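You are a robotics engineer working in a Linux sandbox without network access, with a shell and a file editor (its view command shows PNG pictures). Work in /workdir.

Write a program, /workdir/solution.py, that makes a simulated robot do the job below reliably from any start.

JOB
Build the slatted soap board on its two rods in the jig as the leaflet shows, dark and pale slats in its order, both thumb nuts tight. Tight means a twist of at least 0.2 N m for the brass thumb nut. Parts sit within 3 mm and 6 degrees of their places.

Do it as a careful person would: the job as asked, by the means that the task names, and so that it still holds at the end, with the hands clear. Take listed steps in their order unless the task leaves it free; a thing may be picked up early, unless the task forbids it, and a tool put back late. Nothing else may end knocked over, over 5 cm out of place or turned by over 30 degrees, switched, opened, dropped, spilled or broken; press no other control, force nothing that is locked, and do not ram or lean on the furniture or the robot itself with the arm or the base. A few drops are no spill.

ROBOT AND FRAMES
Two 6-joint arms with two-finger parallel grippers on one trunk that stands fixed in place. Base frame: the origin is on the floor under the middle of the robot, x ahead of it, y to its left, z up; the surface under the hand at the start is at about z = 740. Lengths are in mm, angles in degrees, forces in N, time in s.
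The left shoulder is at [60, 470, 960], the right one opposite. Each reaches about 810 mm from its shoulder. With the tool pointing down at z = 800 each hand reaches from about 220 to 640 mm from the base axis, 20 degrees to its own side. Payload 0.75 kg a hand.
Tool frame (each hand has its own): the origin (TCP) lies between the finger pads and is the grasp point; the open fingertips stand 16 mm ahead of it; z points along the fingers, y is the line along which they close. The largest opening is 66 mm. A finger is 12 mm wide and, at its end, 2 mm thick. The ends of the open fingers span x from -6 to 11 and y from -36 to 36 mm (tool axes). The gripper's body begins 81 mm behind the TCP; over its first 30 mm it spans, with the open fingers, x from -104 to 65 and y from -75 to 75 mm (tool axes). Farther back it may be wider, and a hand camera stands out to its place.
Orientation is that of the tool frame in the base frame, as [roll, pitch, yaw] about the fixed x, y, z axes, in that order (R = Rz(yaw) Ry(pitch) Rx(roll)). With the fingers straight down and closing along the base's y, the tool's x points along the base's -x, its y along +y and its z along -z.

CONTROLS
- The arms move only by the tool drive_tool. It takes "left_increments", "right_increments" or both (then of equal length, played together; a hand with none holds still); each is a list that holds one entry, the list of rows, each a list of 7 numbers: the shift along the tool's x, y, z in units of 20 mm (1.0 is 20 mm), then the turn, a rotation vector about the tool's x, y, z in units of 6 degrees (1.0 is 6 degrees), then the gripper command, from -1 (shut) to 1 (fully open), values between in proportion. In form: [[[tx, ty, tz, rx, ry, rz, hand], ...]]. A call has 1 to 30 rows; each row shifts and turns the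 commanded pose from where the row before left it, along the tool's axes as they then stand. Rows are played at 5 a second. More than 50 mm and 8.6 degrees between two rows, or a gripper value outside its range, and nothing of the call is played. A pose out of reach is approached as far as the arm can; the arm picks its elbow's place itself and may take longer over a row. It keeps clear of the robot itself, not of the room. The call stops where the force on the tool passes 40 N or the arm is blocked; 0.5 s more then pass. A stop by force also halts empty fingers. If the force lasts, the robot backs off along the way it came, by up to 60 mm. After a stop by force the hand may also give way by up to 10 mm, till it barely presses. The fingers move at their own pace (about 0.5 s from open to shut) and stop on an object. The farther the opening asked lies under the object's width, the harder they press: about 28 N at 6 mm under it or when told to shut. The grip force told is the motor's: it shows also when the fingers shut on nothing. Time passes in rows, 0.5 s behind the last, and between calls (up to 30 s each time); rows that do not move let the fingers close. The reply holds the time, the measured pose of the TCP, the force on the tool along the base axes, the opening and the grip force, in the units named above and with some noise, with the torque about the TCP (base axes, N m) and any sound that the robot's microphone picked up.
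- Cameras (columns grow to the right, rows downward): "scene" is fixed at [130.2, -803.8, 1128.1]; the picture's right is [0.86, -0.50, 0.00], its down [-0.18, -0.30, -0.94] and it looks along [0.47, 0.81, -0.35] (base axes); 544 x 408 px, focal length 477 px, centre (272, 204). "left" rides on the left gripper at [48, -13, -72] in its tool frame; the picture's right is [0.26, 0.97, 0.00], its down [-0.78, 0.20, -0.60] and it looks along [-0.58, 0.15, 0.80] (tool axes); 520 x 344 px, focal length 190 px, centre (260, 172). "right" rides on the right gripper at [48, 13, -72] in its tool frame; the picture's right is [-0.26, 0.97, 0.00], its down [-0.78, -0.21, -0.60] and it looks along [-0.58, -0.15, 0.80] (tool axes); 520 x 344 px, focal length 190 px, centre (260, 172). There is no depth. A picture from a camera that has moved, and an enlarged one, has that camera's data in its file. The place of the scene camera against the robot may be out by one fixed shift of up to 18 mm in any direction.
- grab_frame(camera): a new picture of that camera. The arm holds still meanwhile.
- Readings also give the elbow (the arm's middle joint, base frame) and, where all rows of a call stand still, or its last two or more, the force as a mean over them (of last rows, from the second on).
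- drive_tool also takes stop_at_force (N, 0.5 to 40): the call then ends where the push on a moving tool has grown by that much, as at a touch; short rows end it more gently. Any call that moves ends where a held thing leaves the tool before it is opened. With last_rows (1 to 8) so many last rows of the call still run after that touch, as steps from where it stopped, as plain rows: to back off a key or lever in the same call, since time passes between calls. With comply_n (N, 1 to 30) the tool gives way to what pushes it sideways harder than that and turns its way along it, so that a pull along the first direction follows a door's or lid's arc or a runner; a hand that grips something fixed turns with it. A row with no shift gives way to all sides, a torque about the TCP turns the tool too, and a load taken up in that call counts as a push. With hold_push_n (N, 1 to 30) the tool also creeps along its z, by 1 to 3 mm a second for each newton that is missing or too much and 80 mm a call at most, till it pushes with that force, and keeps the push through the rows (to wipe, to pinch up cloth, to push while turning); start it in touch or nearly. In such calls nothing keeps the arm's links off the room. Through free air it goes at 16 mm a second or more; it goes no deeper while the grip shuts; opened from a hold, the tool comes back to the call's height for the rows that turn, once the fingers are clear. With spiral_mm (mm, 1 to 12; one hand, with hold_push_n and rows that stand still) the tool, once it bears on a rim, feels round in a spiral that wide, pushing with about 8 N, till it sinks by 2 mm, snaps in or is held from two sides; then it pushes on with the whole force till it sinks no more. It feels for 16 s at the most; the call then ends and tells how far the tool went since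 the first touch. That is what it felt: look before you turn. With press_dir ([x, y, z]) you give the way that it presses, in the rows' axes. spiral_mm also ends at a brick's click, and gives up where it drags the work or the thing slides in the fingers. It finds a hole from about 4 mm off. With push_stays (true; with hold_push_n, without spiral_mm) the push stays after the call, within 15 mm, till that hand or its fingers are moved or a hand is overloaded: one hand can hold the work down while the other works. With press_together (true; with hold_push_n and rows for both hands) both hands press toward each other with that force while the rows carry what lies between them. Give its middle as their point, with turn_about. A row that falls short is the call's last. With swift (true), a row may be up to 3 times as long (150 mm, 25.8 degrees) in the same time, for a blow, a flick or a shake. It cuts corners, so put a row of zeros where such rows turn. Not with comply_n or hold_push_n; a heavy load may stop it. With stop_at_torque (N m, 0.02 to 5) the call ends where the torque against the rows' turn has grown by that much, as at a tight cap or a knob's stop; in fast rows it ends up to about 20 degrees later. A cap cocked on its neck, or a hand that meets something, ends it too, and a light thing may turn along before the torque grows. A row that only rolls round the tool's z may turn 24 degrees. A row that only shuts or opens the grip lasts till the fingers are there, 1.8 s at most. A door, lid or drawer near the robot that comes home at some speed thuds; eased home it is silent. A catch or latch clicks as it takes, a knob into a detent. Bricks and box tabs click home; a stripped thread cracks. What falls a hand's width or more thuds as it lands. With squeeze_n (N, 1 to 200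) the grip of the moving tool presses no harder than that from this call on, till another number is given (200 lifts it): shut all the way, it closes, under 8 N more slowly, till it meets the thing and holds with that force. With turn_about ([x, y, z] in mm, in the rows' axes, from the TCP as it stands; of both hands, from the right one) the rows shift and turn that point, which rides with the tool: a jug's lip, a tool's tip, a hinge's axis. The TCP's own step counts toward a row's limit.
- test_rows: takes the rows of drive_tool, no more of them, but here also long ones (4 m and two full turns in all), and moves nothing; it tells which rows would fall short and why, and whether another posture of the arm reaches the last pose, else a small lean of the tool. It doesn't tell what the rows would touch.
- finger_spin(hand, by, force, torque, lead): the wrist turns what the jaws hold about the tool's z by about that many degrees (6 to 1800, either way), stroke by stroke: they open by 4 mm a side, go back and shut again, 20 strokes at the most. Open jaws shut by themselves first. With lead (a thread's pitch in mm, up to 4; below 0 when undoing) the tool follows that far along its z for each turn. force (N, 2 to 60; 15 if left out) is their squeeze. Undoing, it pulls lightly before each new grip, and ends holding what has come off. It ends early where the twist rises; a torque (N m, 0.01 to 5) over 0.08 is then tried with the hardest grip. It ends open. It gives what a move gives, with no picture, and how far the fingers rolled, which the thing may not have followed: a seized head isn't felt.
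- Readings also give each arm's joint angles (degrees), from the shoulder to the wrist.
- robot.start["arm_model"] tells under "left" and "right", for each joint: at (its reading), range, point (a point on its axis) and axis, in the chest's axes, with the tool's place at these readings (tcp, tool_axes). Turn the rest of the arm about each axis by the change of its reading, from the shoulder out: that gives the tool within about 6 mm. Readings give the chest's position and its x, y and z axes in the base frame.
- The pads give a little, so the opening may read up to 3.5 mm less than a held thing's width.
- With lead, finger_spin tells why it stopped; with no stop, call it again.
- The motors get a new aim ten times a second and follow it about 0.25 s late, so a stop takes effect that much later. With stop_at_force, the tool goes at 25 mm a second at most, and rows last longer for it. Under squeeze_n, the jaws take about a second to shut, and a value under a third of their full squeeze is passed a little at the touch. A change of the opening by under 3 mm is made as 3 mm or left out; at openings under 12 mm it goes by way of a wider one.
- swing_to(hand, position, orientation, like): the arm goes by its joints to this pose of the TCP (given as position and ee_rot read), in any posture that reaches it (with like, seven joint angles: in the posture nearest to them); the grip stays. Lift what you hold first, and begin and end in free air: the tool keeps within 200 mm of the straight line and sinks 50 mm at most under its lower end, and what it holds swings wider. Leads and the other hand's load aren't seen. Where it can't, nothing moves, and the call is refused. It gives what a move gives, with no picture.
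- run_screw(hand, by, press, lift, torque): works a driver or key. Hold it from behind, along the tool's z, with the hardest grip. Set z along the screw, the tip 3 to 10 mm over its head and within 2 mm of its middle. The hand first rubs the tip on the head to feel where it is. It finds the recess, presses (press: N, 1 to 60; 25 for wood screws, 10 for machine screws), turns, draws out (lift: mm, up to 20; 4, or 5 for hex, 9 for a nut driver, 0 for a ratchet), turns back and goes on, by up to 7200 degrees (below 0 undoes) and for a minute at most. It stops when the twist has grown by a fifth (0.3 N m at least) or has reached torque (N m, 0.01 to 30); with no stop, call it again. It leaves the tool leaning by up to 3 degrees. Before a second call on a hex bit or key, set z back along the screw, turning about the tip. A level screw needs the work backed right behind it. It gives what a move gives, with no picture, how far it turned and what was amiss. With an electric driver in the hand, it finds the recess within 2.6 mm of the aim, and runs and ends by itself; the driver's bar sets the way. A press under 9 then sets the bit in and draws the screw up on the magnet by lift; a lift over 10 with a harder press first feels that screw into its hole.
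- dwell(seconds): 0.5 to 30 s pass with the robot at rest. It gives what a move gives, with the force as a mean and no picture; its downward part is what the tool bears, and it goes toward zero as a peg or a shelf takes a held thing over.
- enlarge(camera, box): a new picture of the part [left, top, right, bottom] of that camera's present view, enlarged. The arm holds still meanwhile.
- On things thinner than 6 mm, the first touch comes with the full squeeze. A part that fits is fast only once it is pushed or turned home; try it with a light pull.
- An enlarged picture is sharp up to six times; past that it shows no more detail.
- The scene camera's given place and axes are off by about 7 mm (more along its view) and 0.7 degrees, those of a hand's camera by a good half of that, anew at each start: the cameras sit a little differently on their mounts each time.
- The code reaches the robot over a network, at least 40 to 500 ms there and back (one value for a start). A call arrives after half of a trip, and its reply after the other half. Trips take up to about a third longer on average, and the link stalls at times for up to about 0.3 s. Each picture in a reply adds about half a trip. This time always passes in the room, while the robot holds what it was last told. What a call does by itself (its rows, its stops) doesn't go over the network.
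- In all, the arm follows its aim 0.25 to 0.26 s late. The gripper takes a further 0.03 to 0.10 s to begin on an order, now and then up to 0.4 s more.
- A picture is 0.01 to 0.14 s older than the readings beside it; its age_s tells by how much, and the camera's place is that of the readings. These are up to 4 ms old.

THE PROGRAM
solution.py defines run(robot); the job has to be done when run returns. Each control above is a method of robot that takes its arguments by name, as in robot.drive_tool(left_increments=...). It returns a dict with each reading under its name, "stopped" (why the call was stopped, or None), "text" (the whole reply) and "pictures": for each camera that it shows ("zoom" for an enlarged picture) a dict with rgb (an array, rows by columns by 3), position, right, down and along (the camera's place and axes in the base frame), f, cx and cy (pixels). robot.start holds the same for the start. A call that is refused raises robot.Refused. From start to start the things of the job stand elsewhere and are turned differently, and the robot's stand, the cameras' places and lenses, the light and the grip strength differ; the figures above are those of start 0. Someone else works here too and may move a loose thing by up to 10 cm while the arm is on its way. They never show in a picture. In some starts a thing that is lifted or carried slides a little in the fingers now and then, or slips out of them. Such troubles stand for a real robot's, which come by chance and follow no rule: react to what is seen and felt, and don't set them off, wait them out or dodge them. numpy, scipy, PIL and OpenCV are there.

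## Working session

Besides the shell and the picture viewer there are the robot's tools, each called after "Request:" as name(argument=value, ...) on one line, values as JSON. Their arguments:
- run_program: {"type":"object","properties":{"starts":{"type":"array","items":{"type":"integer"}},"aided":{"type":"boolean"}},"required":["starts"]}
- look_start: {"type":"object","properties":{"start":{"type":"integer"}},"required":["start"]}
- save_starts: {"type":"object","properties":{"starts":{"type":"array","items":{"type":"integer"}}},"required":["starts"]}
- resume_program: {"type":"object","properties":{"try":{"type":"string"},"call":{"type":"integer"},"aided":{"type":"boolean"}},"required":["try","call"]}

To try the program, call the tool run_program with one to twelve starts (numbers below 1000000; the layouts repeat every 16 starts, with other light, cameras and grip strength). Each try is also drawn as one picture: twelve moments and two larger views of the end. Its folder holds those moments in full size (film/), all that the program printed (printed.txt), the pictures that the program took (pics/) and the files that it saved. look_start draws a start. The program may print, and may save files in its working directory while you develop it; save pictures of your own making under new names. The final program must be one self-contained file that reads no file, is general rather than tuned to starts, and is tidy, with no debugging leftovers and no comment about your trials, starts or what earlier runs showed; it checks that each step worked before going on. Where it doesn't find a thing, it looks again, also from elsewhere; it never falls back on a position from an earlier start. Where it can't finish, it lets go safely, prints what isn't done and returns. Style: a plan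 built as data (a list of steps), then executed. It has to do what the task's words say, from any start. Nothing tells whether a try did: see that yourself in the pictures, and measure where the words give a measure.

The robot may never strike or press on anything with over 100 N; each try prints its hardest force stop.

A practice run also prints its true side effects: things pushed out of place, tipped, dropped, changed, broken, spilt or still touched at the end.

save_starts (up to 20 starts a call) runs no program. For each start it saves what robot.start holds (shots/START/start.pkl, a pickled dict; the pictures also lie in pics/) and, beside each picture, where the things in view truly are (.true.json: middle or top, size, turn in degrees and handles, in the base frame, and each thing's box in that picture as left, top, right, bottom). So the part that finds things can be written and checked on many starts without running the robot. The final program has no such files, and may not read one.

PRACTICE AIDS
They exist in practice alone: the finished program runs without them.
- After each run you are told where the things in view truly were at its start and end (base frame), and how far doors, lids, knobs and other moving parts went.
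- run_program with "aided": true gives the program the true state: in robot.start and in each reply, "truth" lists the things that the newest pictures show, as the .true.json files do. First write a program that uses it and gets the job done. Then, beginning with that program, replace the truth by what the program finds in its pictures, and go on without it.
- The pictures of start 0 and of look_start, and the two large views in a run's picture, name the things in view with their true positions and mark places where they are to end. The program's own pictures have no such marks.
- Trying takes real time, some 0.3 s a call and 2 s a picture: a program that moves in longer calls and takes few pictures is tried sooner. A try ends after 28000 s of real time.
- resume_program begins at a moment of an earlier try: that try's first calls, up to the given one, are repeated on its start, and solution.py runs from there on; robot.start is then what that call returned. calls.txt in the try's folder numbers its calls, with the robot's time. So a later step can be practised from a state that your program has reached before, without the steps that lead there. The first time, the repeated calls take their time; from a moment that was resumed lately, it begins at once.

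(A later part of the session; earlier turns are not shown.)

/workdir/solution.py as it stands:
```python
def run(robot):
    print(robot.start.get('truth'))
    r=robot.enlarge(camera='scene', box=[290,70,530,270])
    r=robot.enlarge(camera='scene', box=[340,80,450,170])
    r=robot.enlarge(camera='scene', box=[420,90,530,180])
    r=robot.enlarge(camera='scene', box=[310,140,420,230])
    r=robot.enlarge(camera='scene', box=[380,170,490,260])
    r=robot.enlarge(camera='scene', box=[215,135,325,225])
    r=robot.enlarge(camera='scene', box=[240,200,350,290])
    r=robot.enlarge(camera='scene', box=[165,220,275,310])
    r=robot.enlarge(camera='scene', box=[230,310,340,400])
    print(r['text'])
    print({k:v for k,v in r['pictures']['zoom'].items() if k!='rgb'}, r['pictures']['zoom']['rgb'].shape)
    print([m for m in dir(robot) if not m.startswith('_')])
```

View /tmp/a.png

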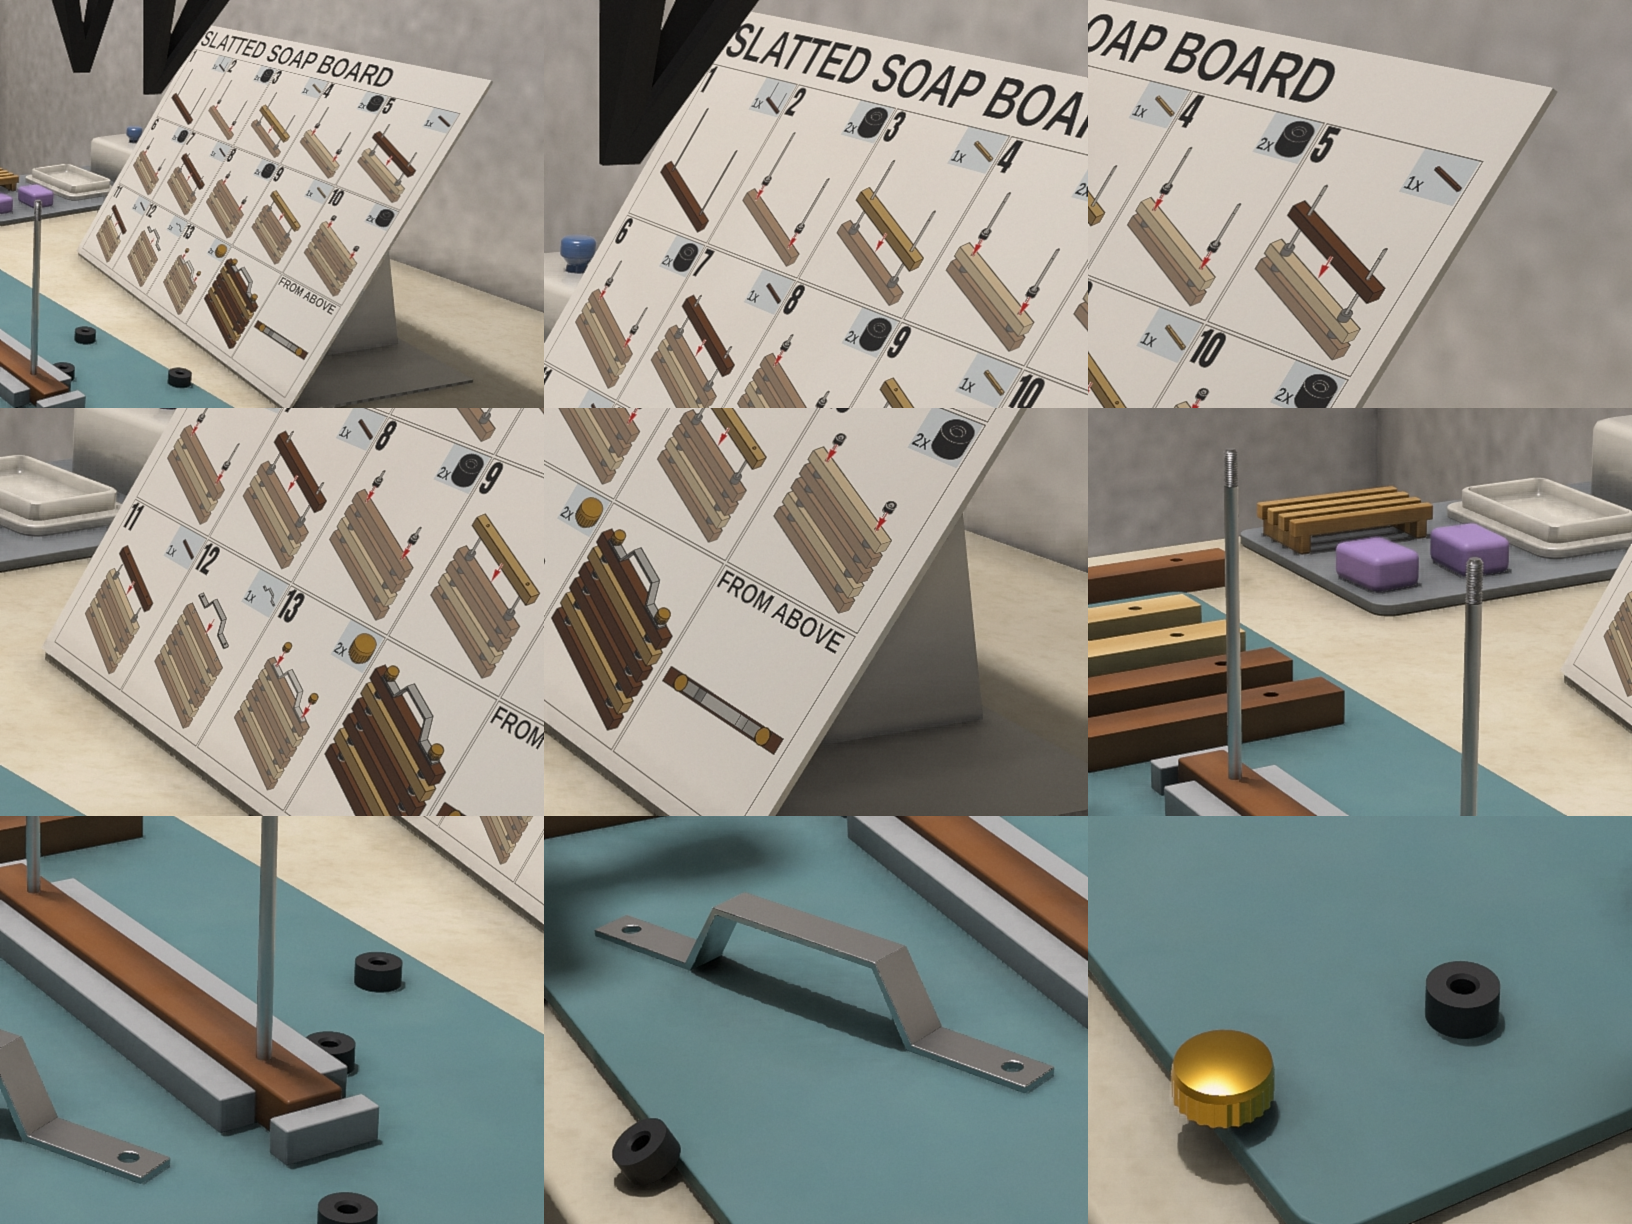

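View /workdir/runs/002_start0/film.png

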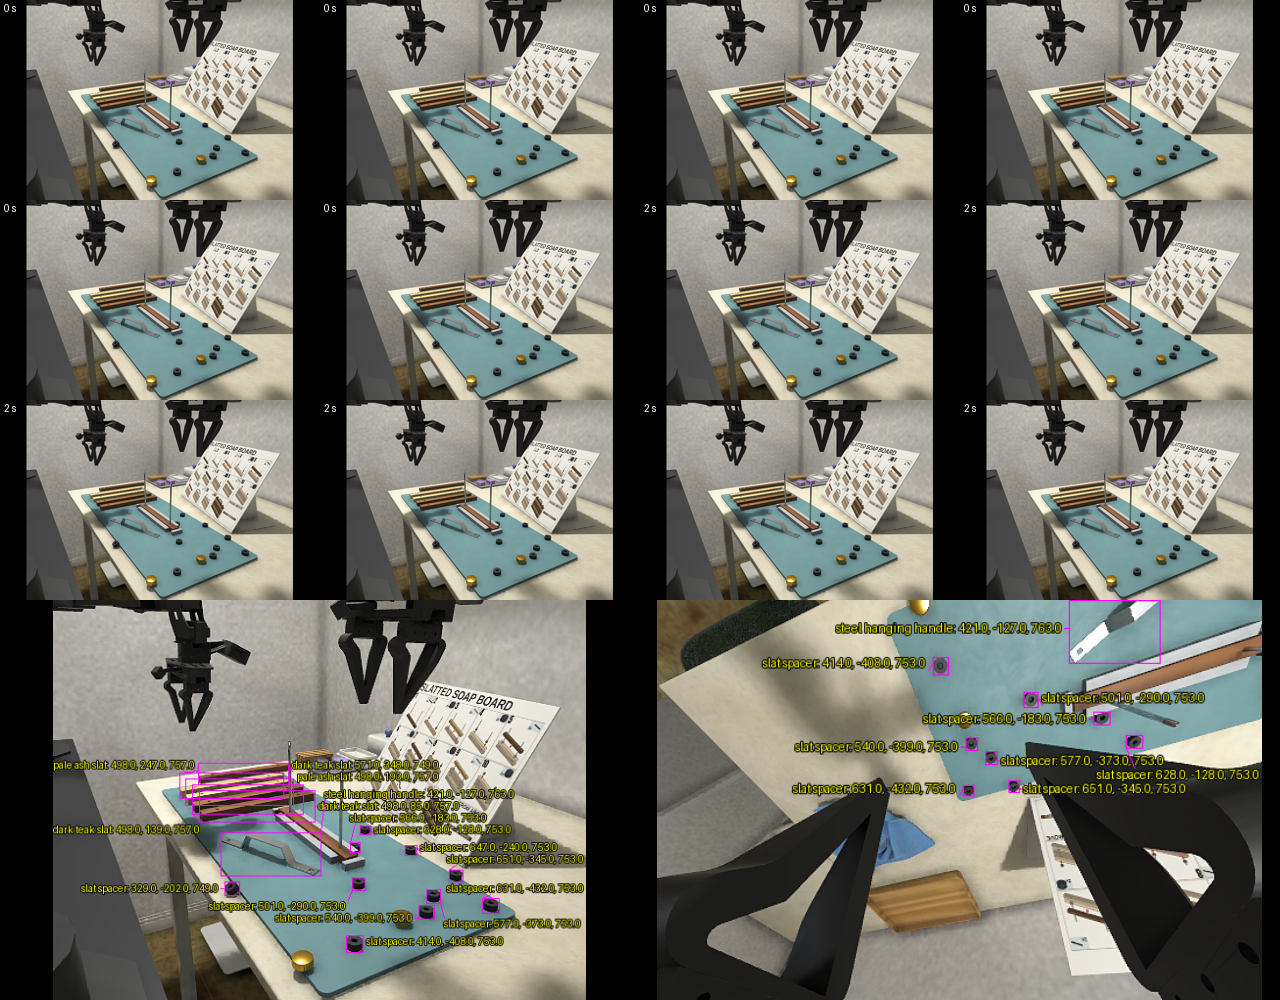

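```bash
cd /workdir; mkdir -p dev; cat > dev/u.py <<'EOF'
import json, numpy as np
from PIL import Image
def load(p):
    c=json.load(open(p+'.json'))
    c={k:(np.array(v) if isinstance(v,list) else v) for k,v in c.items()}
    c['rgb']=np.array(Image.open(p+'.png').convert('RGB'))
    return c
def ray(c,u,v):
    d=c['along']+c['right']*(u-c['cx'])/c['f']+c['down']*(v-c['cy'])/c['f']
    return d/np.linalg.norm(d)
def onz(c,u,v,z):
    d=ray(c,u,v); return c['position']+d*(z-c['position'][2])/d[2]
def proj(c,P):
    d=np.asarray(P,float)-c['position']
    return np.stack([c['cx']+c['f']*(d@c['right'])/(d@c['along']),c['cy']+c['f']*(d@c['down'])/(d@c['along'])],-1)
def montage(ims,cols,path,scale=1):
    ims=[Image.open(i).convert('RGB') if isinstance(i,str) else (Image.fromarray(i) if isinstance(i,np.ndarray) else i) for i in ims]
    w=max(i.width for i in ims);h=max(i.height for i in ims)
    W=Image.new('RGB',(w*cols,h*((len(ims)+cols-1)//cols)))
    for k,i in enumerate(ims): W.paste(i,(w*(k%cols),h*(k//cols)))
    if scale!=1: W=W.resize((int(W.width*scale),int(W.height*scale)),Image.LANCZOS)
    W.save(path)
EOF
cd dev; python3 -c "
from u import *
p='../runs/002_start0/pics/00%d_zoom'
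c6,c7,c8,c9=[load(p%i) for i in (6,7,8,9)]
print('spacer 414,-408', onz(c9,1463-1088,987-816,758))
print('spacer 628,-128', onz(c7,378,965-816,758))
b1=onz(c6,1235-1088,776-408,766); b2=onz(c7,263,1055-816,766); print(b1,b2,np.linalg.norm(b1-b2))
for b,(u,v) in ((b1,(1231-1088,451-408)),(b2,(1475-1088,560-408))):
    d=ray(c6,u,v); t=np.linalg.norm((b-c6['position'])[:2])/np.linalg.norm(d[:2]); print(c6['position']+t*d, 'mm/px',t/c6['f'])
h1=onz(c8,631-544,930-816,751);h2=onz(c8,1012-544,1067-816,751);print(h1,h2,np.linalg.norm(h1-h2))
"
cd ..; cat shots/6/pics/000_scene.true.json | tr '}' '\n' | grep brass
```

```text
spacer 414,-408 [ 412.01687753 -406.03346946  758.        ]
spacer 628,-128 [ 624.20987395 -129.66740069  758.        ]
[528.64289545   1.17618089 766.        ] [ 528.03929703 -190.40951802  766.        ] 191.58664973393832
[5.30020149e+02 4.93007028e-01 9.14251690e+02] mm/px 0.42733289479483794
[ 529.23130171 -191.18428856  914.84557063] mm/px 0.35248461392112435
[380.88309477 -33.86868834 751.        ] [ 459.07788203 -209.79894893  751.        ] 192.52501485181998
, {"name": "brass thumb nut", "centre": [390.0, -217.0, 755.0], "size": [26.0, 26.0, 15.0], "yaw": -131.0, "tilt": 0, "foot_top_z": [748.0, 763.0], "box": [258, 301, 270, 314]
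, {"name": "brass thumb nut", "centre": [396.0, -319.0, 755.0], "size": [26.0, 26.0, 15.0], "yaw": 104.0, "tilt": 0, "foot_top_z": [748.0, 763.0], "box": [289, 333, 302, 346]
```

```bash
cd /workdir; cat > dev/base0.py <<'EOF'
import numpy as np, time, pickle
from scipy.spatial.transform import Rotation as Rot
np.set_printoptions(precision=2,suppress=True,linewidth=150)
def rpy(a): return Rot.from_euler('xyz',a,degrees=True).as_matrix()
def torpy(R): return Rot.from_matrix(R).as_euler('xyz',degrees=True)
def toolR(yaw,tilt):
    return Rot.from_euler('z',yaw,degrees=True).as_matrix()@Rot.from_euler('y',-tilt,degrees=True).as_matrix()@np.diag([-1.,1,-1])
class B:
    def __init__(s,robot):
        s.r=robot; s.last=robot.start; s.g={'left':1,'right':1}; s.log=[]
        s.cmd={h:s.pose(h) for h in s.g}
    def pose(s,h): return np.array(s.last[h+'_position']),rpy(s.last[h+'_ee_rot'])
    def call(s,name,**k):
        t=time.time(); r=getattr(s.r,name)(**k); s.dt=time.time()-t
        if 'left_position' in r: s.last=r
        s.log.append((name,k,{a:b for a,b in r.items() if a!='pictures'},list(r.get('pictures',{}))))
        return r
    def rows(s,p0,R0,p1,R1,g,v=30,w=8):
        rv=Rot.from_matrix(R0.T@R1).as_rotvec()
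        n=int(max(1,np.ceil(np.linalg.norm(p1-p0)/v),np.ceil(np.degrees(np.linalg.norm(rv))/w)))
        out=[];R=R0
        for i in range(n):
            out.append([*(R.T@(p1-p0)/n/20),*(np.degrees(rv)/n/6),g]); R=R@Rot.from_rotvec(rv/n).as_matrix()
        return [[float(x) for x in r] for r in out]
    def go(s,h,p,R=None,v=30,w=8,hold=0,**k):
        p0,R0=s.cmd[h]; p=np.array(p,float); R=R0 if R is None else R
        rows=s.rows(p0,R0,p,R,s.g[h],v,w)+[[0,0,0,0,0,0,s.g[h]]]*hold
        for i in range(0,len(rows),30): r=s.call('drive_tool',**{h+'_increments':[rows[i:i+30]]},**k)
        s.cmd[h]=(p,R); return r
    def show(s,h,tag=''):
        p,R=s.pose(h);pc,Rc=s.cmd[h]
        print(tag,'t%.1f'%s.last['time_s'],'dt%.1f'%s.dt,'cmd',pc,'err',p-pc,np.degrees(Rot.from_matrix(R@Rc.T).as_rotvec()),'F',s.last[h+'_contact_force'],s.last.get('stopped'))
    def save(s): pickle.dump(s.log,open('log.pkl','wb'))
EOF
cat dev/base0.py > solution.py; cat >> solution.py <<'EOF'
def run(robot):
    b=B(robot)
    r=b.go('right',[450,-330,950],toolR(0,0)); b.show('right'); print(r['text']); print(list(r['pictures']))
    for i in range(2):
        b.go('right',[450,-330,950]); b.show('right','still')
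    for ax in range(3):
        p=np.array([450,-330,950.])
        for d in [1,1,1,1,1,1,-1,-1,-1,-1,-1,-1]:
            p[ax]+=d; b.go('right',p); b.show('right','ax%d'%ax)
    r=b.call('dwell',seconds=5); b.show('right','dwell')
    r=b.call('grab_frame',camera='scene'); print(b.dt,r['text'])
    r=b.call('enlarge',camera='scene',box=[200,0,544,258]); print(b.dt)
    r=b.call('test_rows',right_increments=[[[-20,0,0,0,0,0,1]]]); print(r['text'])
    b.save()
EOF
```

```text
(no output)
```

Request:
run_program(starts=[4])

```text
start 4: the program ran to its end; ended at 40 s after 43 calls; force stops 0; side effects: none; picture: runs/004_start4/film.png
truly, at the start (base frame, mm): slat spacer middle [342.0, -300.0, 753.0], turned 157.0 degrees; slat spacer middle [614.0, -326.0, 750.0], turned 46.0 degrees; pale ash slat middle [448.0, 143.0, 757.0], turned 0.0 degrees; slat spacer middle [475.0, -441.0, 753.0], turned 157.0 degrees; slat spacer middle [585.0, -155.0, 753.0], turned -41.0 degrees; dark teak slat middle [445.0, 20.0, 757.0], turned -177.0 degrees; slat spacer middle [356.0, -433.0, 753.0], turned 53.0 degrees; slat spacer middle [318.0, -465.0, 753.0], turned 99.0 degrees; dark teak slat middle [448.0, 251.0, 757.0], turned 0.0 degrees; slat spacer middle [571.0, -351.0, 753.0], turned 141.0 degrees; slat spacer middle [306.0, -374.0, 753.0], turned 144.0 degrees; pale ash slat middle [448.0, 197.0, 757.0], turned 0.0 degrees; slat spacer middle [295.0, -291.0, 753.0], turned -104.0 degrees; slat spacer middle [519.0, -127.0, 753.0], turned 24.0 degrees; dark teak slat middle [448.0, 89.0, 757.0], turned 0.0 degrees; steel hanging handle middle [358.0, -150.0, 763.0], turned -90.0 degrees
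truly, at the end (base frame, mm): slat spacer middle [342.0, -300.0, 753.0], turned 157.0 degrees; slat spacer middle [614.0, -326.0, 750.0], turned 46.0 degrees; pale ash slat middle [448.0, 143.0, 757.0], turned 0.0 degrees; slat spacer middle [475.0, -441.0, 753.0], turned 157.0 degrees; slat spacer middle [585.0, -155.0, 753.0], turned -41.0 degrees; dark teak slat middle [445.0, 20.0, 757.0], turned -177.0 degrees; slat spacer middle [356.0, -433.0, 753.0], turned 53.0 degrees; slat spacer middle [318.0, -465.0, 753.0], turned 99.0 degrees; dark teak slat middle [448.0, 251.0, 757.0], turned 0.0 degrees; slat spacer middle [571.0, -351.0, 753.0], turned 141.0 degrees; slat spacer middle [306.0, -374.0, 753.0], turned 144.0 degrees; pale ash slat middle [448.0, 197.0, 757.0], turned 0.0 degrees; slat spacer middle [295.0, -291.0, 753.0], turned -104.0 degrees; slat spacer middle [519.0, -127.0, 753.0], turned 24.0 degrees; dark teak slat middle [448.0, 89.0, 757.0], turned 0.0 degrees; steel hanging handle middle [358.0, -150.0, 763.0], turned -90.0 degrees
err [ 1.2 -1.1 -2. ] [-0.1  0.3  0.1] F [2.3, 0.1, -0.4] None
ax1 t16.9 dt3.2 cmd [ 450. -326.  950.] err [ 0.4 -0.1 -2.1] [-0.1  0.3  0.1] F [5.3, 1.1, 0.5] None
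ax1 t17.7 dt2.7 cmd [ 450. -325.  950.] err [-0.3  0.3 -2.2] [-0.1  0.3  0.1] F [0.5, -0.3, -0.9] None
ax1 t18.5 dt2.4 cmd [ 450. -324.  950.] err [-0.3 -0.6 -2.2] [-0.1  0.3  0.1] F [-1.6, -0.7, -1.4] None
ax1 t19.4 dt2.5 cmd [ 450. -325.  950.] err [-0.3  0.4 -2.1] [-0.1  0.3  0.1] F [0.9, 0.7, 1.1] None
ax1 t20.2 dt2.3 cmd [ 450. -326.  950.] err [-0.3  1.4 -2.1] [-0.   0.3  0.1] F [1.8, 1.1, 0.5] None
ax1 t21.1 dt2.4 cmd [ 450. -327.  950.] err [-0.2  2.2 -2.1] [-0.   0.3  0.2] F [-1.4, 0.5, -1.0] None
ax1 t21.9 dt3.0 cmd [ 450. -328.  950.] err [ 0.5  1.8 -1.7] [-0.   0.3  0.1] F [1.7, 1.3, -1.0] None
ax1 t22.8 dt2.4 cmd [ 450. -329.  950.] err [ 0.8  1.8 -2. ] [-0.   0.3  0.1] F [5.5, 3.5, 1.0] None
ax1 t23.6 dt2.5 cmd [ 450. -330.  950.] err [ 1.6  1.1 -2.1] [-0.   0.3  0.1] F [7.6, 2.5, 1.7] None
ax2 t24.5 dt2.4 cmd [ 450. -330.  951.] err [ 1.5  1.  -3.2] [-0.   0.3  0.1] F [6.8, 3.4, 1.2] None
ax2 t25.3 dt2.4 cmd [ 450. -330.  952.] err [ 1.4  1.  -4.2] [-0.   0.3  0.1] F [7.0, 3.6, 0.2] None
ax2 t26.1 dt2.3 cmd [ 450. -330.  953.] err [ 0.8  0.9 -5.1] [-0.1  0.4  0.1] F [2.3, 0.5, -2.2] None
ax2 t27.0 dt2.9 cmd [ 450. -330.  954.] err [ 0.3  0.7 -6. ] [-0.1  0.6  0.1] F [2.7, 0.8, -3.5] None
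ax2 t27.8 dt2.4 cmd [ 450. -330.  955.] err [-0.4  0.2 -6.8] [-0.2  0.8  0.1] F [0.8, 0.1, -4.1] None
ax2 t28.7 dt2.6 cmd [ 450. -330.  956.] err [-0.8  0.  -7.6] [-0.2  0.9  0.1] F [-0.1, -0.3, -5.1] None
ax2 t29.6 dt2.4 cmd [ 450. -330.  955.] err [-0.7  0.1 -6.4] [-0.2  0.9  0.1] F [-3.3, -0.2, -4.0] None
ax2 t30.4 dt2.5 cmd [ 450. -330.  954.] err [-0.6  0.1 -5.2] [-0.2  0.8  0.1] F [2.5, 1.1, -1.5] None
ax2 t31.3 dt2.5 cmd [ 450. -330.  953.] err [-0.6  0.1 -4.1] [-0.2  0.8  0.1] F [3.4, 0.6, -0.9] None
ax2 t32.1 dt3.2 cmd [ 450. -330.  952.] err [ 0.1  0.2 -3. ] [-0.1  0.7  0.1] F [3.4, 1.4, -0.7] None
ax2 t33.0 dt2.4 cmd [ 450. -330.  951.] err [ 0.7  0.6 -2.1] [-0.1  0.4  0.1] F [7.7, 3.2, 2.7] None
ax2 t33.8 dt2.5 cmd [ 450. -330.  950.] err [ 1.   0.7 -1.5] [-0.   0.3  0.1] F [8.3, 2.5, 2.1] None
dwell t39.4 dt16.1 cmd [ 450. -330.  950.] err [ 0.6  0.6 -2. ] [-0.   0.3  0.1] F [5.2, 1.7, 0.9] None
1.848062515258789 taken
1.4279859066009521
right hand would fall short: row 1 (row 1: the arm is stretched; short by 235.0 mm and 0.0 degrees; no clear posture reaches the last pose from here)
```

```bash
cd /workdir; ls runs; cat runs/004*/printed.txt; ls runs/004*/pics | wc -l
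```

```text
002_start0
003_start3
004_start4
 t1.6 dt4.6 cmd [ 450. -330.  950.] err [-3.3 -2.8  0.3] [-0.1  0.4  0. ] F [-9.9, -3.2, -0.9] None
time_s: 1.6
left_position: [351.2, 16.9, 965.4]
left_ee_rot: [179.1, -0.6, 179.7]
left_contact_force: [-1.1, 2.8, -1.1]
left_wrist_torque: [-0.15, 0.02, -0.02]
left_opening: 66.1
left_gripper_force: 0.1
left_joint angles: [57.3, 41.4, 0.0, 44.9, 0.0, 94.8, 56.9]
left_elbow: [191.1, 266.1, 1146.2]
right_position: [446.7, -332.8, 950.3]
right_ee_rot: [-179.9, -0.4, 180.0]
right_contact_force: [-9.9, -3.2, -0.9]
right_wrist_torque: [-0.17, 0.23, 0.02]
right_opening: 66.1
right_gripper_force: 0.0
right_joint angles: [19.5, 13.0, 0.0, 94.3, 0.0, 73.2, 19.5]
right_elbow: [177.8, -428.1, 1238.8]
right joints allow a turn about the tool's z of: [150.0, -190.0]
chest position: [-0.0, 0.0, 959.9]
chest axes: [[1.0, 0.0, 0.0], [0.0, 1.0, 0.0], [0.0, 0.0, 1.0]]
[]
still t2.5 dt2.5 cmd [ 450. -330.  950.] err [-2.9 -2.6  0.3] [-0.1  0.4  0. ] F [-10.6, -3.6, -0.8] None
still t3.3 dt2.5 cmd [ 450. -330.  950.] err [-3.2 -2.5  0.1] [-0.1  0.4  0. ] F [-10.2, -3.7, -0.6] None
ax0 t4.1 dt2.5 cmd [ 451. -330.  950.] err [-2.3 -2.1 -0.3] [-0.1  0.4  0. ] F [-10.8, -3.5, -1.6] None
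ax0 t5.0 dt2.5 cmd [ 452. -330.  950.] err [-1.4 -1.3  0.5] [-0.   0.1  0. ] F [-11.3, -4.6, -2.5] None
ax0 t5.8 dt2.6 cmd [ 453. -330.  950.] err [-2.3 -1.3  0.4] [-0.   0.1  0. ] F [-10.6, -3.4, -2.7] None
ax0 t6.7 dt3.5 cmd [ 454. -330.  950.] err [-1.4 -0.6  0.2] [-0.   0.1  0. ] F [-11.5, -3.5, -3.1] None
ax0 t7.5 dt2.6 cmd [ 455. -330.  950.] err [-2.3 -0.7 -0.3] [-0.   0.1  0. ] F [-10.4, -3.3, -2.3] None
ax0 t8.4 dt2.6 cmd [ 456. -330.  950.] err [-2.5 -0.2  0.1] [-0.   0.1  0.1] F [-11.3, -3.6, -2.5] None
ax0 t9.2 dt2.6 cmd [ 455. -330.  950.] err [-1.4 -0.1  0. ] [-0.   0.1  0.1] F [-9.7, -3.1, -1.7] None
ax0 t10.1 dt2.7 cmd [ 454. -330.  950.] err [-0.3 -0.1  0. ] [-0.   0.1  0.1] F [0.0, 0.5, 0.3] None
ax0 t10.9 dt2.7 cmd [ 453. -330.  950.] err [ 0.7 -0.1  0. ] [-0.   0.1  0.1] F [3.2, 1.1, 1.6] None
ax0 t11.8 dt3.3 cmd [ 452. -330.  950.] err [ 1.5 -0.1 -0.2] [-0.   0.1  0.1] F [6.9, 1.7, 3.0] None
ax0 t12.6 dt2.6 cmd [ 451. -330.  950.] err [ 1.8 -0.5 -1. ] [-0.   0.3  0.1] F [8.6, 3.1, 2.3] None
ax0 t13.5 dt2.6 cmd [ 450. -330.  950.] err [ 2.3 -0.6 -2. ] [-0.1  0.3  0.1] F [9.1, 2.2, 1.8] None
ax1 t14.3 dt2.6 cmd [ 450. -329.  950.] err [ 2.  -0.8 -1.8] [-0.1  0.3  0.1] F [7.2, 1.6, -0.1] None
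ax1 t15.2 dt2.5 cmd [ 450. -328.  950.] err [ 1.5 -0.7 -2.1] [-0.1  0.3  0.1] F [6.8, 2.3, -0.1] None
ax1 t16.0 dt2.7 cmd [ 450. -327.  950.] err [ 1.2 -1.1 -2. ] [-0.1  0.3  0.1] F [2.3, 0.1, -0.4] None
ax1 t16.9 dt3.2 cmd [ 450. -326.  950.] err [ 0.4 -0.1 -2.1] [-0.1  0.3  0.1] F [5.3, 1.1, 0.5] None
ax1 t17.7 dt2.7 cmd [ 450. -325.  950.] err [-0.3  0.3 -2.2] [-0.1  0.3  0.1] F [0.5, -0.3, -0.9] None
ax1 t18.5 dt2.4 cmd [ 450. -324.  950.] err [-0.3 -0.6 -2.2] [-0.1  0.3  0.1] F [-1.6, -0.7, -1.4] None
ax1 t19.4 dt2.5 cmd [ 450. -325.  950.] err [-0.3  0.4 -2.1] [-0.1  0.3  0.1] F [0.9, 0.7, 1.1] None
ax1 t20.2 dt2.3 cmd [ 450. -326.  950.] err [-0.3  1.4 -2.1] [-0.   0.3  0.1] F [1.8, 1.1, 0.5] None
ax1 t21.1 dt2.4 cmd [ 450. -327.  950.] err [-0.2  2.2 -2.1] [-0.   0.3  0.2] F [-1.4, 0.5, -1.0] None
ax1 t21.9 dt3.0 cmd [ 450. -328.  950.] err [ 0.5  1.8 -1.7] [-0.   0.3  0.1] F [1.7, 1.3, -1.0] None
ax1 t22.8 dt2.4 cmd [ 450. -329.  950.] err [ 0.8  1.8 -2. ] [-0.   0.3  0.1] F [5.5, 3.5, 1.0] None
ax1 t23.6 dt2.5 cmd [ 450. -330.  950.] err [ 1.6  1.1 -2.1] [-0.   0.3  0.1] F [7.6, 2.5, 1.7] None
ax2 t24.5 dt2.4 cmd [ 450. -330.  951.] err [ 1.5  1.  -3.2] [-0.   0.3  0.1] F [6.8, 3.4, 1.2] None
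ax2 t25.3 dt2.4 cmd [ 450. -330.  952.] err [ 1.4  1.  -4.2] [-0.   0.3  0.1] F [7.0, 3.6, 0.2] None
ax2 t26.1 dt2.3 cmd [ 450. -330.  953.] err [ 0.8  0.9 -5.1] [-0.1  0.4  0.1] F [2.3, 0.5, -2.2] None
ax2 t27.0 dt2.9 cmd [ 450. -330.  954.] err [ 0.3  0.7 -6. ] [-0.1  0.6  0.1] F [2.7, 0.8, -3.5] None
ax2 t27.8 dt2.4 cmd [ 450. -330.  955.] err [-0.4  0.2 -6.8] [-0.2  0.8  0.1] F [0.8, 0.1, -4.1] None
ax2 t28.7 dt2.6 cmd [ 450. -330.  956.] err [-0.8  0.  -7.6] [-0.2  0.9  0.1] F [-0.1, -0.3, -5.1] None
ax2 t29.6 dt2.4 cmd [ 450. -330.  955.] err [-0.7  0.1 -6.4] [-0.2  0.9  0.1] F [-3.3, -0.2, -4.0] None
ax2 t30.4 dt2.5 cmd [ 450. -330.  954.] err [-0.6  0.1 -5.2] [-0.2  0.8  0.1] F [2.5, 1.1, -1.5] None
ax2 t31.3 dt2.5 cmd [ 450. -330.  953.] err [-0.6  0.1 -4.1] [-0.2  0.8  0.1] F [3.4, 0.6, -0.9] None
ax2 t32.1 dt3.2 cmd [ 450. -330.  952.] err [ 0.1  0.2 -3. ] [-0.1  0.7  0.1] F [3.4, 1.4, -0.7] None
ax2 t33.0 dt2.4 cmd [ 450. -330.  951.] err [ 0.7  0.6 -2.1] [-0.1  0.4  0.1] F [7.7, 3.2, 2.7] None
ax2 t33.8 dt2.5 cmd [ 450. -330.  950.] err [ 1.   0.7 -1.5] [-0.   0.3  0.1] F [8.3, 2.5, 2.1] None
dwell t39.4 dt16.1 cmd [ 450. -330.  950.] err [ 0.6  0.6 -2. ] [-0.   0.3  0.1] F [5.2, 1.7, 0.9] None
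1.848062515258789 taken
1.4279859066009521
right hand would fall short: row 1 (row 1: the arm is stretched; short by 235.0 mm and 0.0 degrees; no clear posture reaches the last pose from here)
10
```

```bash
cd /workdir; ls runs/004*/pics; cd dev; python3 -c "
from u import *
import glob
fs=sorted(glob.glob('../runs/004_start4/pics/*.png'))
montage(fs[-2:]+fs[:2],2,'/tmp/a.png',1.4)"
```

```text
000_left.json
000_left.png
000_right.json
000_right.png
000_scene.json
000_scene.png
048_scene.json
048_scene.png
049_zoom.json
049_zoom.png
```

View /tmp/a.png

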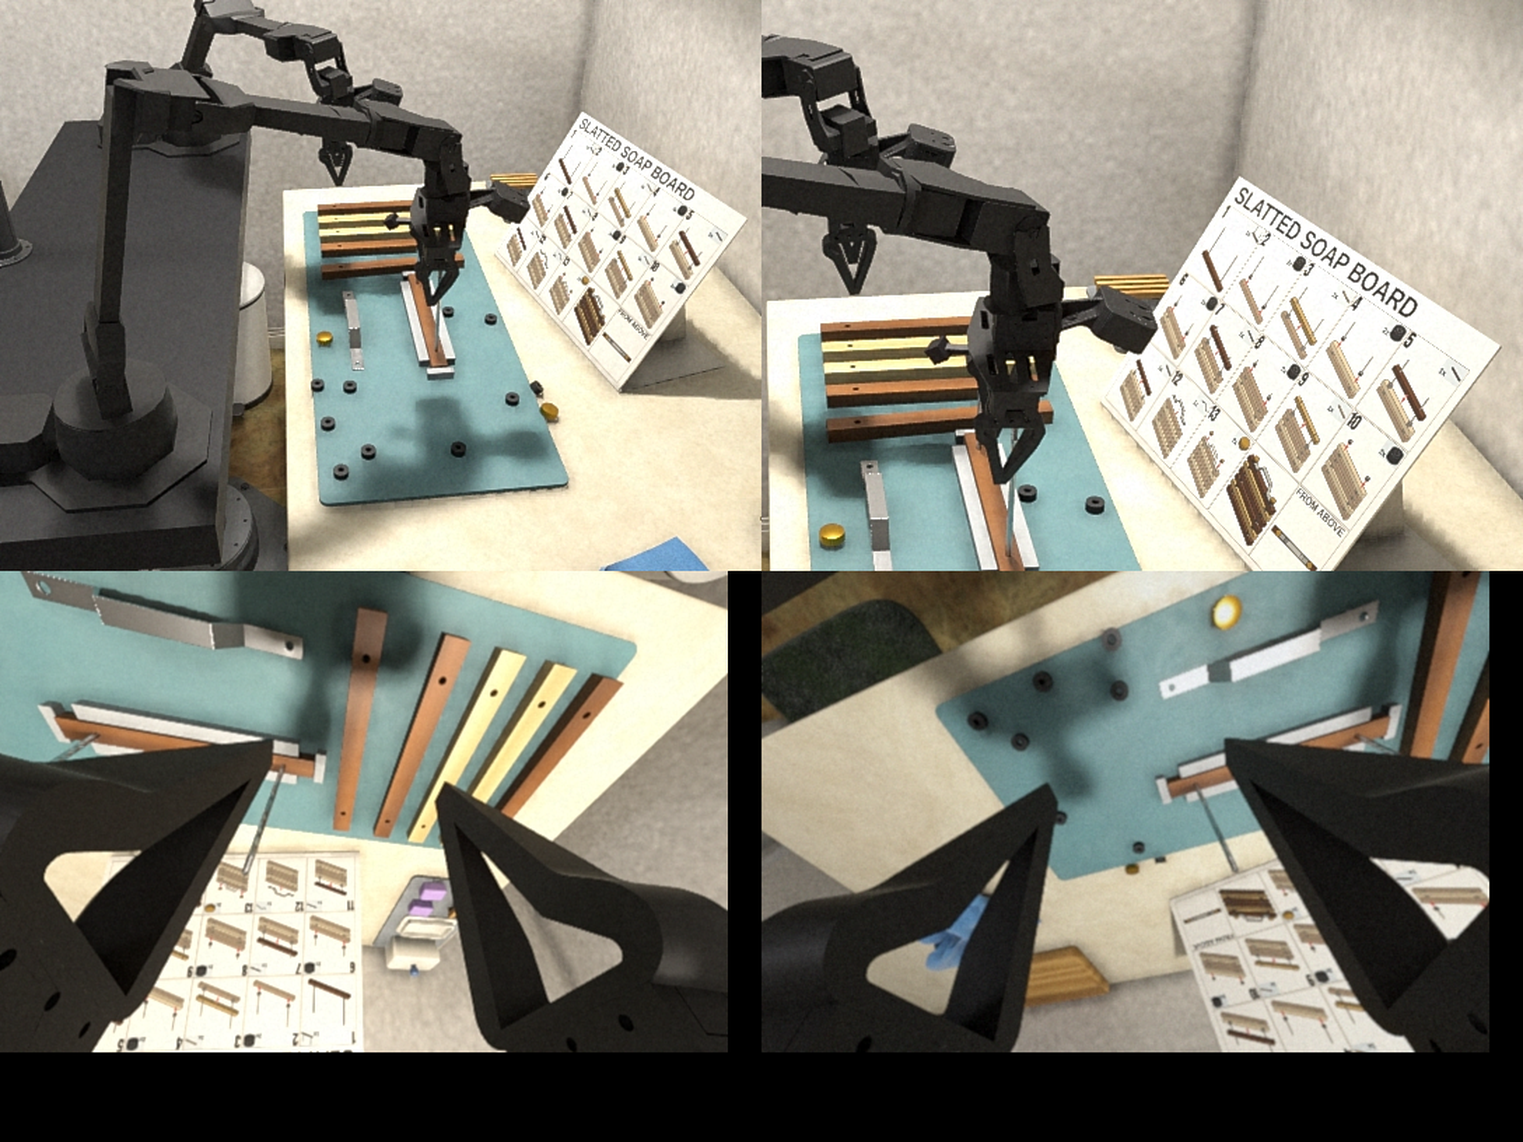

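```bash
cd /workdir; cat > dev/kin0.py <<'EOF'
L1,A1,L2,L3=305.85,np.radians(11.227),300.,200.
SH={'left':np.array([60.,470,960]),'right':np.array([60.,-470,960])}
SG={'left':np.array([-1,1,1,-1,1,-1]),'right':np.ones(6)}
def Rz(a): c,s=np.cos(a),np.sin(a); return np.array([[c,-s,0],[s,c,0],[0,0,1]])
def Ry(a): c,s=np.cos(a),np.sin(a); return np.array([[c,0,s],[0,1,0],[-s,0,c]])
def fk(h,q):
    q=np.radians(q); B_=Rz(q[0])
    F=B_@Ry(q[1]+q[2]); w=SH[h]+L1*(B_@Ry(q[1]+A1))[:,2]+L2*F[:,2]
    R=F@Rz(q[3])@Ry(q[4])@Rz(q[5]); return w+L3*R[:,2],R
def ik(h,p,R,near=None):
    w=p-L3*R[:,2]-SH[h]; r=np.hypot(w[0],w[1]); d=np.linalg.norm(w)
    if d>L1+L2: return None
    e=np.arccos((d*d-L1*L1-L2*L2)/(2*L1*L2))
    u=np.arctan2(r,w[2])-np.arctan2(L2*np.sin(e),L1+L2*np.cos(e))
    q=[np.arctan2(w[1],w[0]),u-A1,e+A1]
    M=(Rz(q[0])@Ry(q[1]+q[2])).T@R
    a,b_,c=np.arctan2(M[1,2],M[0,2]),np.arccos(np.clip(M[2,2],-1,1)),np.arctan2(M[2,1],-M[2,0])
    if abs(a)>np.pi/2: a,b_,c=a-np.pi*np.sign(a),-b_,c-np.pi*np.sign(c)
    return np.degrees(q+[a,b_,c])
def qread(r,h): return np.array(r[h+'_joint angles'])[[0,1,3,4,5,6]]*SG[h]
def toolU(az,tilt): return Rz(np.radians(az))@Ry(np.radians(180-tilt))@Rz(np.pi)
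def jrows(h,q0,q1,g,v=45,w=8):
    n=1
    while True:
        P=[fk(h,q0+(q1-q0)*t) for t in np.linspace(0,1,n+1)]
        rows=[[*(a[1].T@(b[0]-a[0])/20),*(Rot.from_matrix(a[1].T@b[1]).as_rotvec(degrees=True)/6),g] for a,b in zip(P,P[1:])]
        A=np.array(rows)
        if np.linalg.norm(A[:,:3],axis=1).max()*20<v and np.linalg.norm(A[:,3:6],axis=1).max()*6<w: return A.tolist()
        n+=1
EOF
cat dev/base0.py dev/kin0.py > dev/lib0.py; cd dev; python3 -c "
from lib0 import *
for s in (0,3,7):
  d=pickle.load(open(f'../shots/{s}/start.pkl','rb'))
  for h in SH:
    q=np.array(d['arm_model'][h]['at'])[[0,1,3,4,5,6]]*SG[h]
    p,R=fk(h,q); print(p-d[h+'_position'],torpy(R),d[h+'_ee_rot'],ik(h,np.array(d[h+'_position']),rpy(d[h+'_ee_rot']))-q)
for p in ([300,-450,760],[300,-200,760],[300,-30,760],[480,-300,760],[700,-400,760],[660,-80,760],[540,88,760],[480,-140,930],[480,50,930],[580,50,930],[480,100,930],[580,50,780]):
    p=np.array(p,float); az0=np.degrees(np.arctan2(p[1]+470,p[0]-60))
    print(p,round(az0),[ (lambda q: None if q is None else q.round().astype(int).tolist())(ik('right',p,toolU(az0+da,42))) for da in (-20,0,20,40)])
"
```

```text
[-0.13 -0.02 -0.39] [179.21  -0.67 179.71] [179.2, -0.6, 179.8] [-0.01 -0.02 -0.05  0.06  0.03 -0.11]
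[ 0.07 -0.09 -0.29] [-179.77   -0.84 -179.85] [-179.8, -0.8, -179.9] [ 0.   -0.04 -0.    0.03 -0.    0.05]
[-0.13 -0.08 -0.29] [179.06  -0.47 179.74] [179.1, -0.4, 179.8] [-0.   -0.06  0.04  0.05 -0.05 -0.06]
[-0.24 -0.22 -0.29] [-179.49   -0.63 -179.85] [-179.5, -0.6, -179.9] [ 0.01  0.04 -0.11 -0.02  0.04  0.06]
[ 0.07  0.01 -0.37] [179.35  -0.82 179.63] [179.4, -0.8, 179.7] [ 0.   -0.06  0.03 -0.02 -0.02 -0.07]
[-0.04  0.08 -0.12] [-179.55   -0.79 -179.83] [-179.5, -0.7, -179.9] [ 0.03 -0.04  0.03 -0.09 -0.04  0.12]
[ 300. -450.  760.] 5 [[26, 27, 166, 35, -52, -170], [5, 28, 169, 0, -59, 180], [-17, 27, 166, -35, -52, 170], [-27, 25, 158, -69, -43, 176]]
[ 300. -200.  760.] 48 [[59, 26, 143, 39, -33, 170], [48, 25, 146, 0, -33, 180], [37, 26, 143, -39, -33, -170], [30, 28, 137, -76, -36, -157]]
[300. -30. 760.] 61 [[68, 36, 113, 66, -19, 136], [61, 35, 116, 0, -13, -180], [54, 36, 113, -66, -19, -136], [49, 39, 106, 80, 32, 58]]
[ 480. -300.  760.] 22 [[30, 32, 124, 53, -23, 151], [22, 31, 127, 0, -20, 180], [14, 32, 124, -53, -23, -151], [8, 35, 117, 90, 33, 45]]
[ 700. -400.  760.] 6 [[11, 54, 72, -50, 22, -113], [6, 53, 76, 0, 10, -180], [1, 54, 72, 50, 22, 113], [-3, 60, 61, 50, 41, 97]]
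[660. -80. 760.] 33 [[37, 72, 34, -27, 37, -139], [33, 69, 42, 0, 27, 180], [29, 72, 34, 27, 37, 139], None]
[540.  88. 760.] 49 [None, [49, 80, 19, 0, 39, 180], None, None]
[ 480. -140.  930.] 38 [[45, 18, 101, -40, 27, -123], [38, 16, 104, 0, 17, 180], [32, 18, 101, 40, 27, 123], [27, 23, 94, 48, 45, 99]]
[480.  50. 930.] 51 [[56, 44, 57, -25, 42, -142], [51, 41, 62, 0, 35, 180], [46, 44, 57, 25, 42, 142], [42, 52, 42, 35, 61, 121]]
[580.  50. 930.] 45 [None, None, None, None]
[480. 100. 930.] 54 [[58, 57, 32, -20, 53, -149], [54, 53, 40, 0, 45, 180], [49, 57, 32, 20, 53, 149], None]
[580.  50. 780.] 45 [None, [45, 76, 23, 0, 39, 180], None, None]
```

```bash
cd /workdir; cat dev/lib0.py > solution.py; cat >> solution.py <<'EOF'
def swing(b,h,q):
    p,R=fk(h,q); j=(np.array(q)*SG[h]).tolist(); j.insert(2,0.)
    t=b.last['time_s']
    try: r=b.call('swing_to',hand=h,position=p.tolist(),orientation=torpy(R).tolist(),like=j)
    except b.r.Refused as e: print('refused',e); return
    b.cmd[h]=(p,R); print(h,'dur %.1f'%(r['time_s']-t),'q',np.array(q).round(),'dq',qread(r,h)-q, r['stopped'])
    return r
def solve(h,p,az,tilt):
    q=ik(h,np.array(p,float),toolU(az,tilt))
    return q
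def run(robot):
    b=B(robot)
    for h,L in (('right',[([420,-300,980],45,36),([470,-330,880],45,36),([420,-300,900],90,36),([430,-200,990],90,42),([500,-150,980],55,36),([450,-330,900],50,5)]),
                ('left',[([450,200,980],-55,36),([450,200,880],-90,36),([450,120,990],-90,42)])):
        for p,az,t in L:
            q=solve(h,p,az,t)
            if q is None: print('noik',p); continue
            r=swing(b,h,q)
            if r is None: continue
            b.call('grab_frame',camera=h)
        if h=='right': b.call('grab_frame',camera='scene')
    print(r['text'])
    b.save()
EOF
```

```text
(no output)
```

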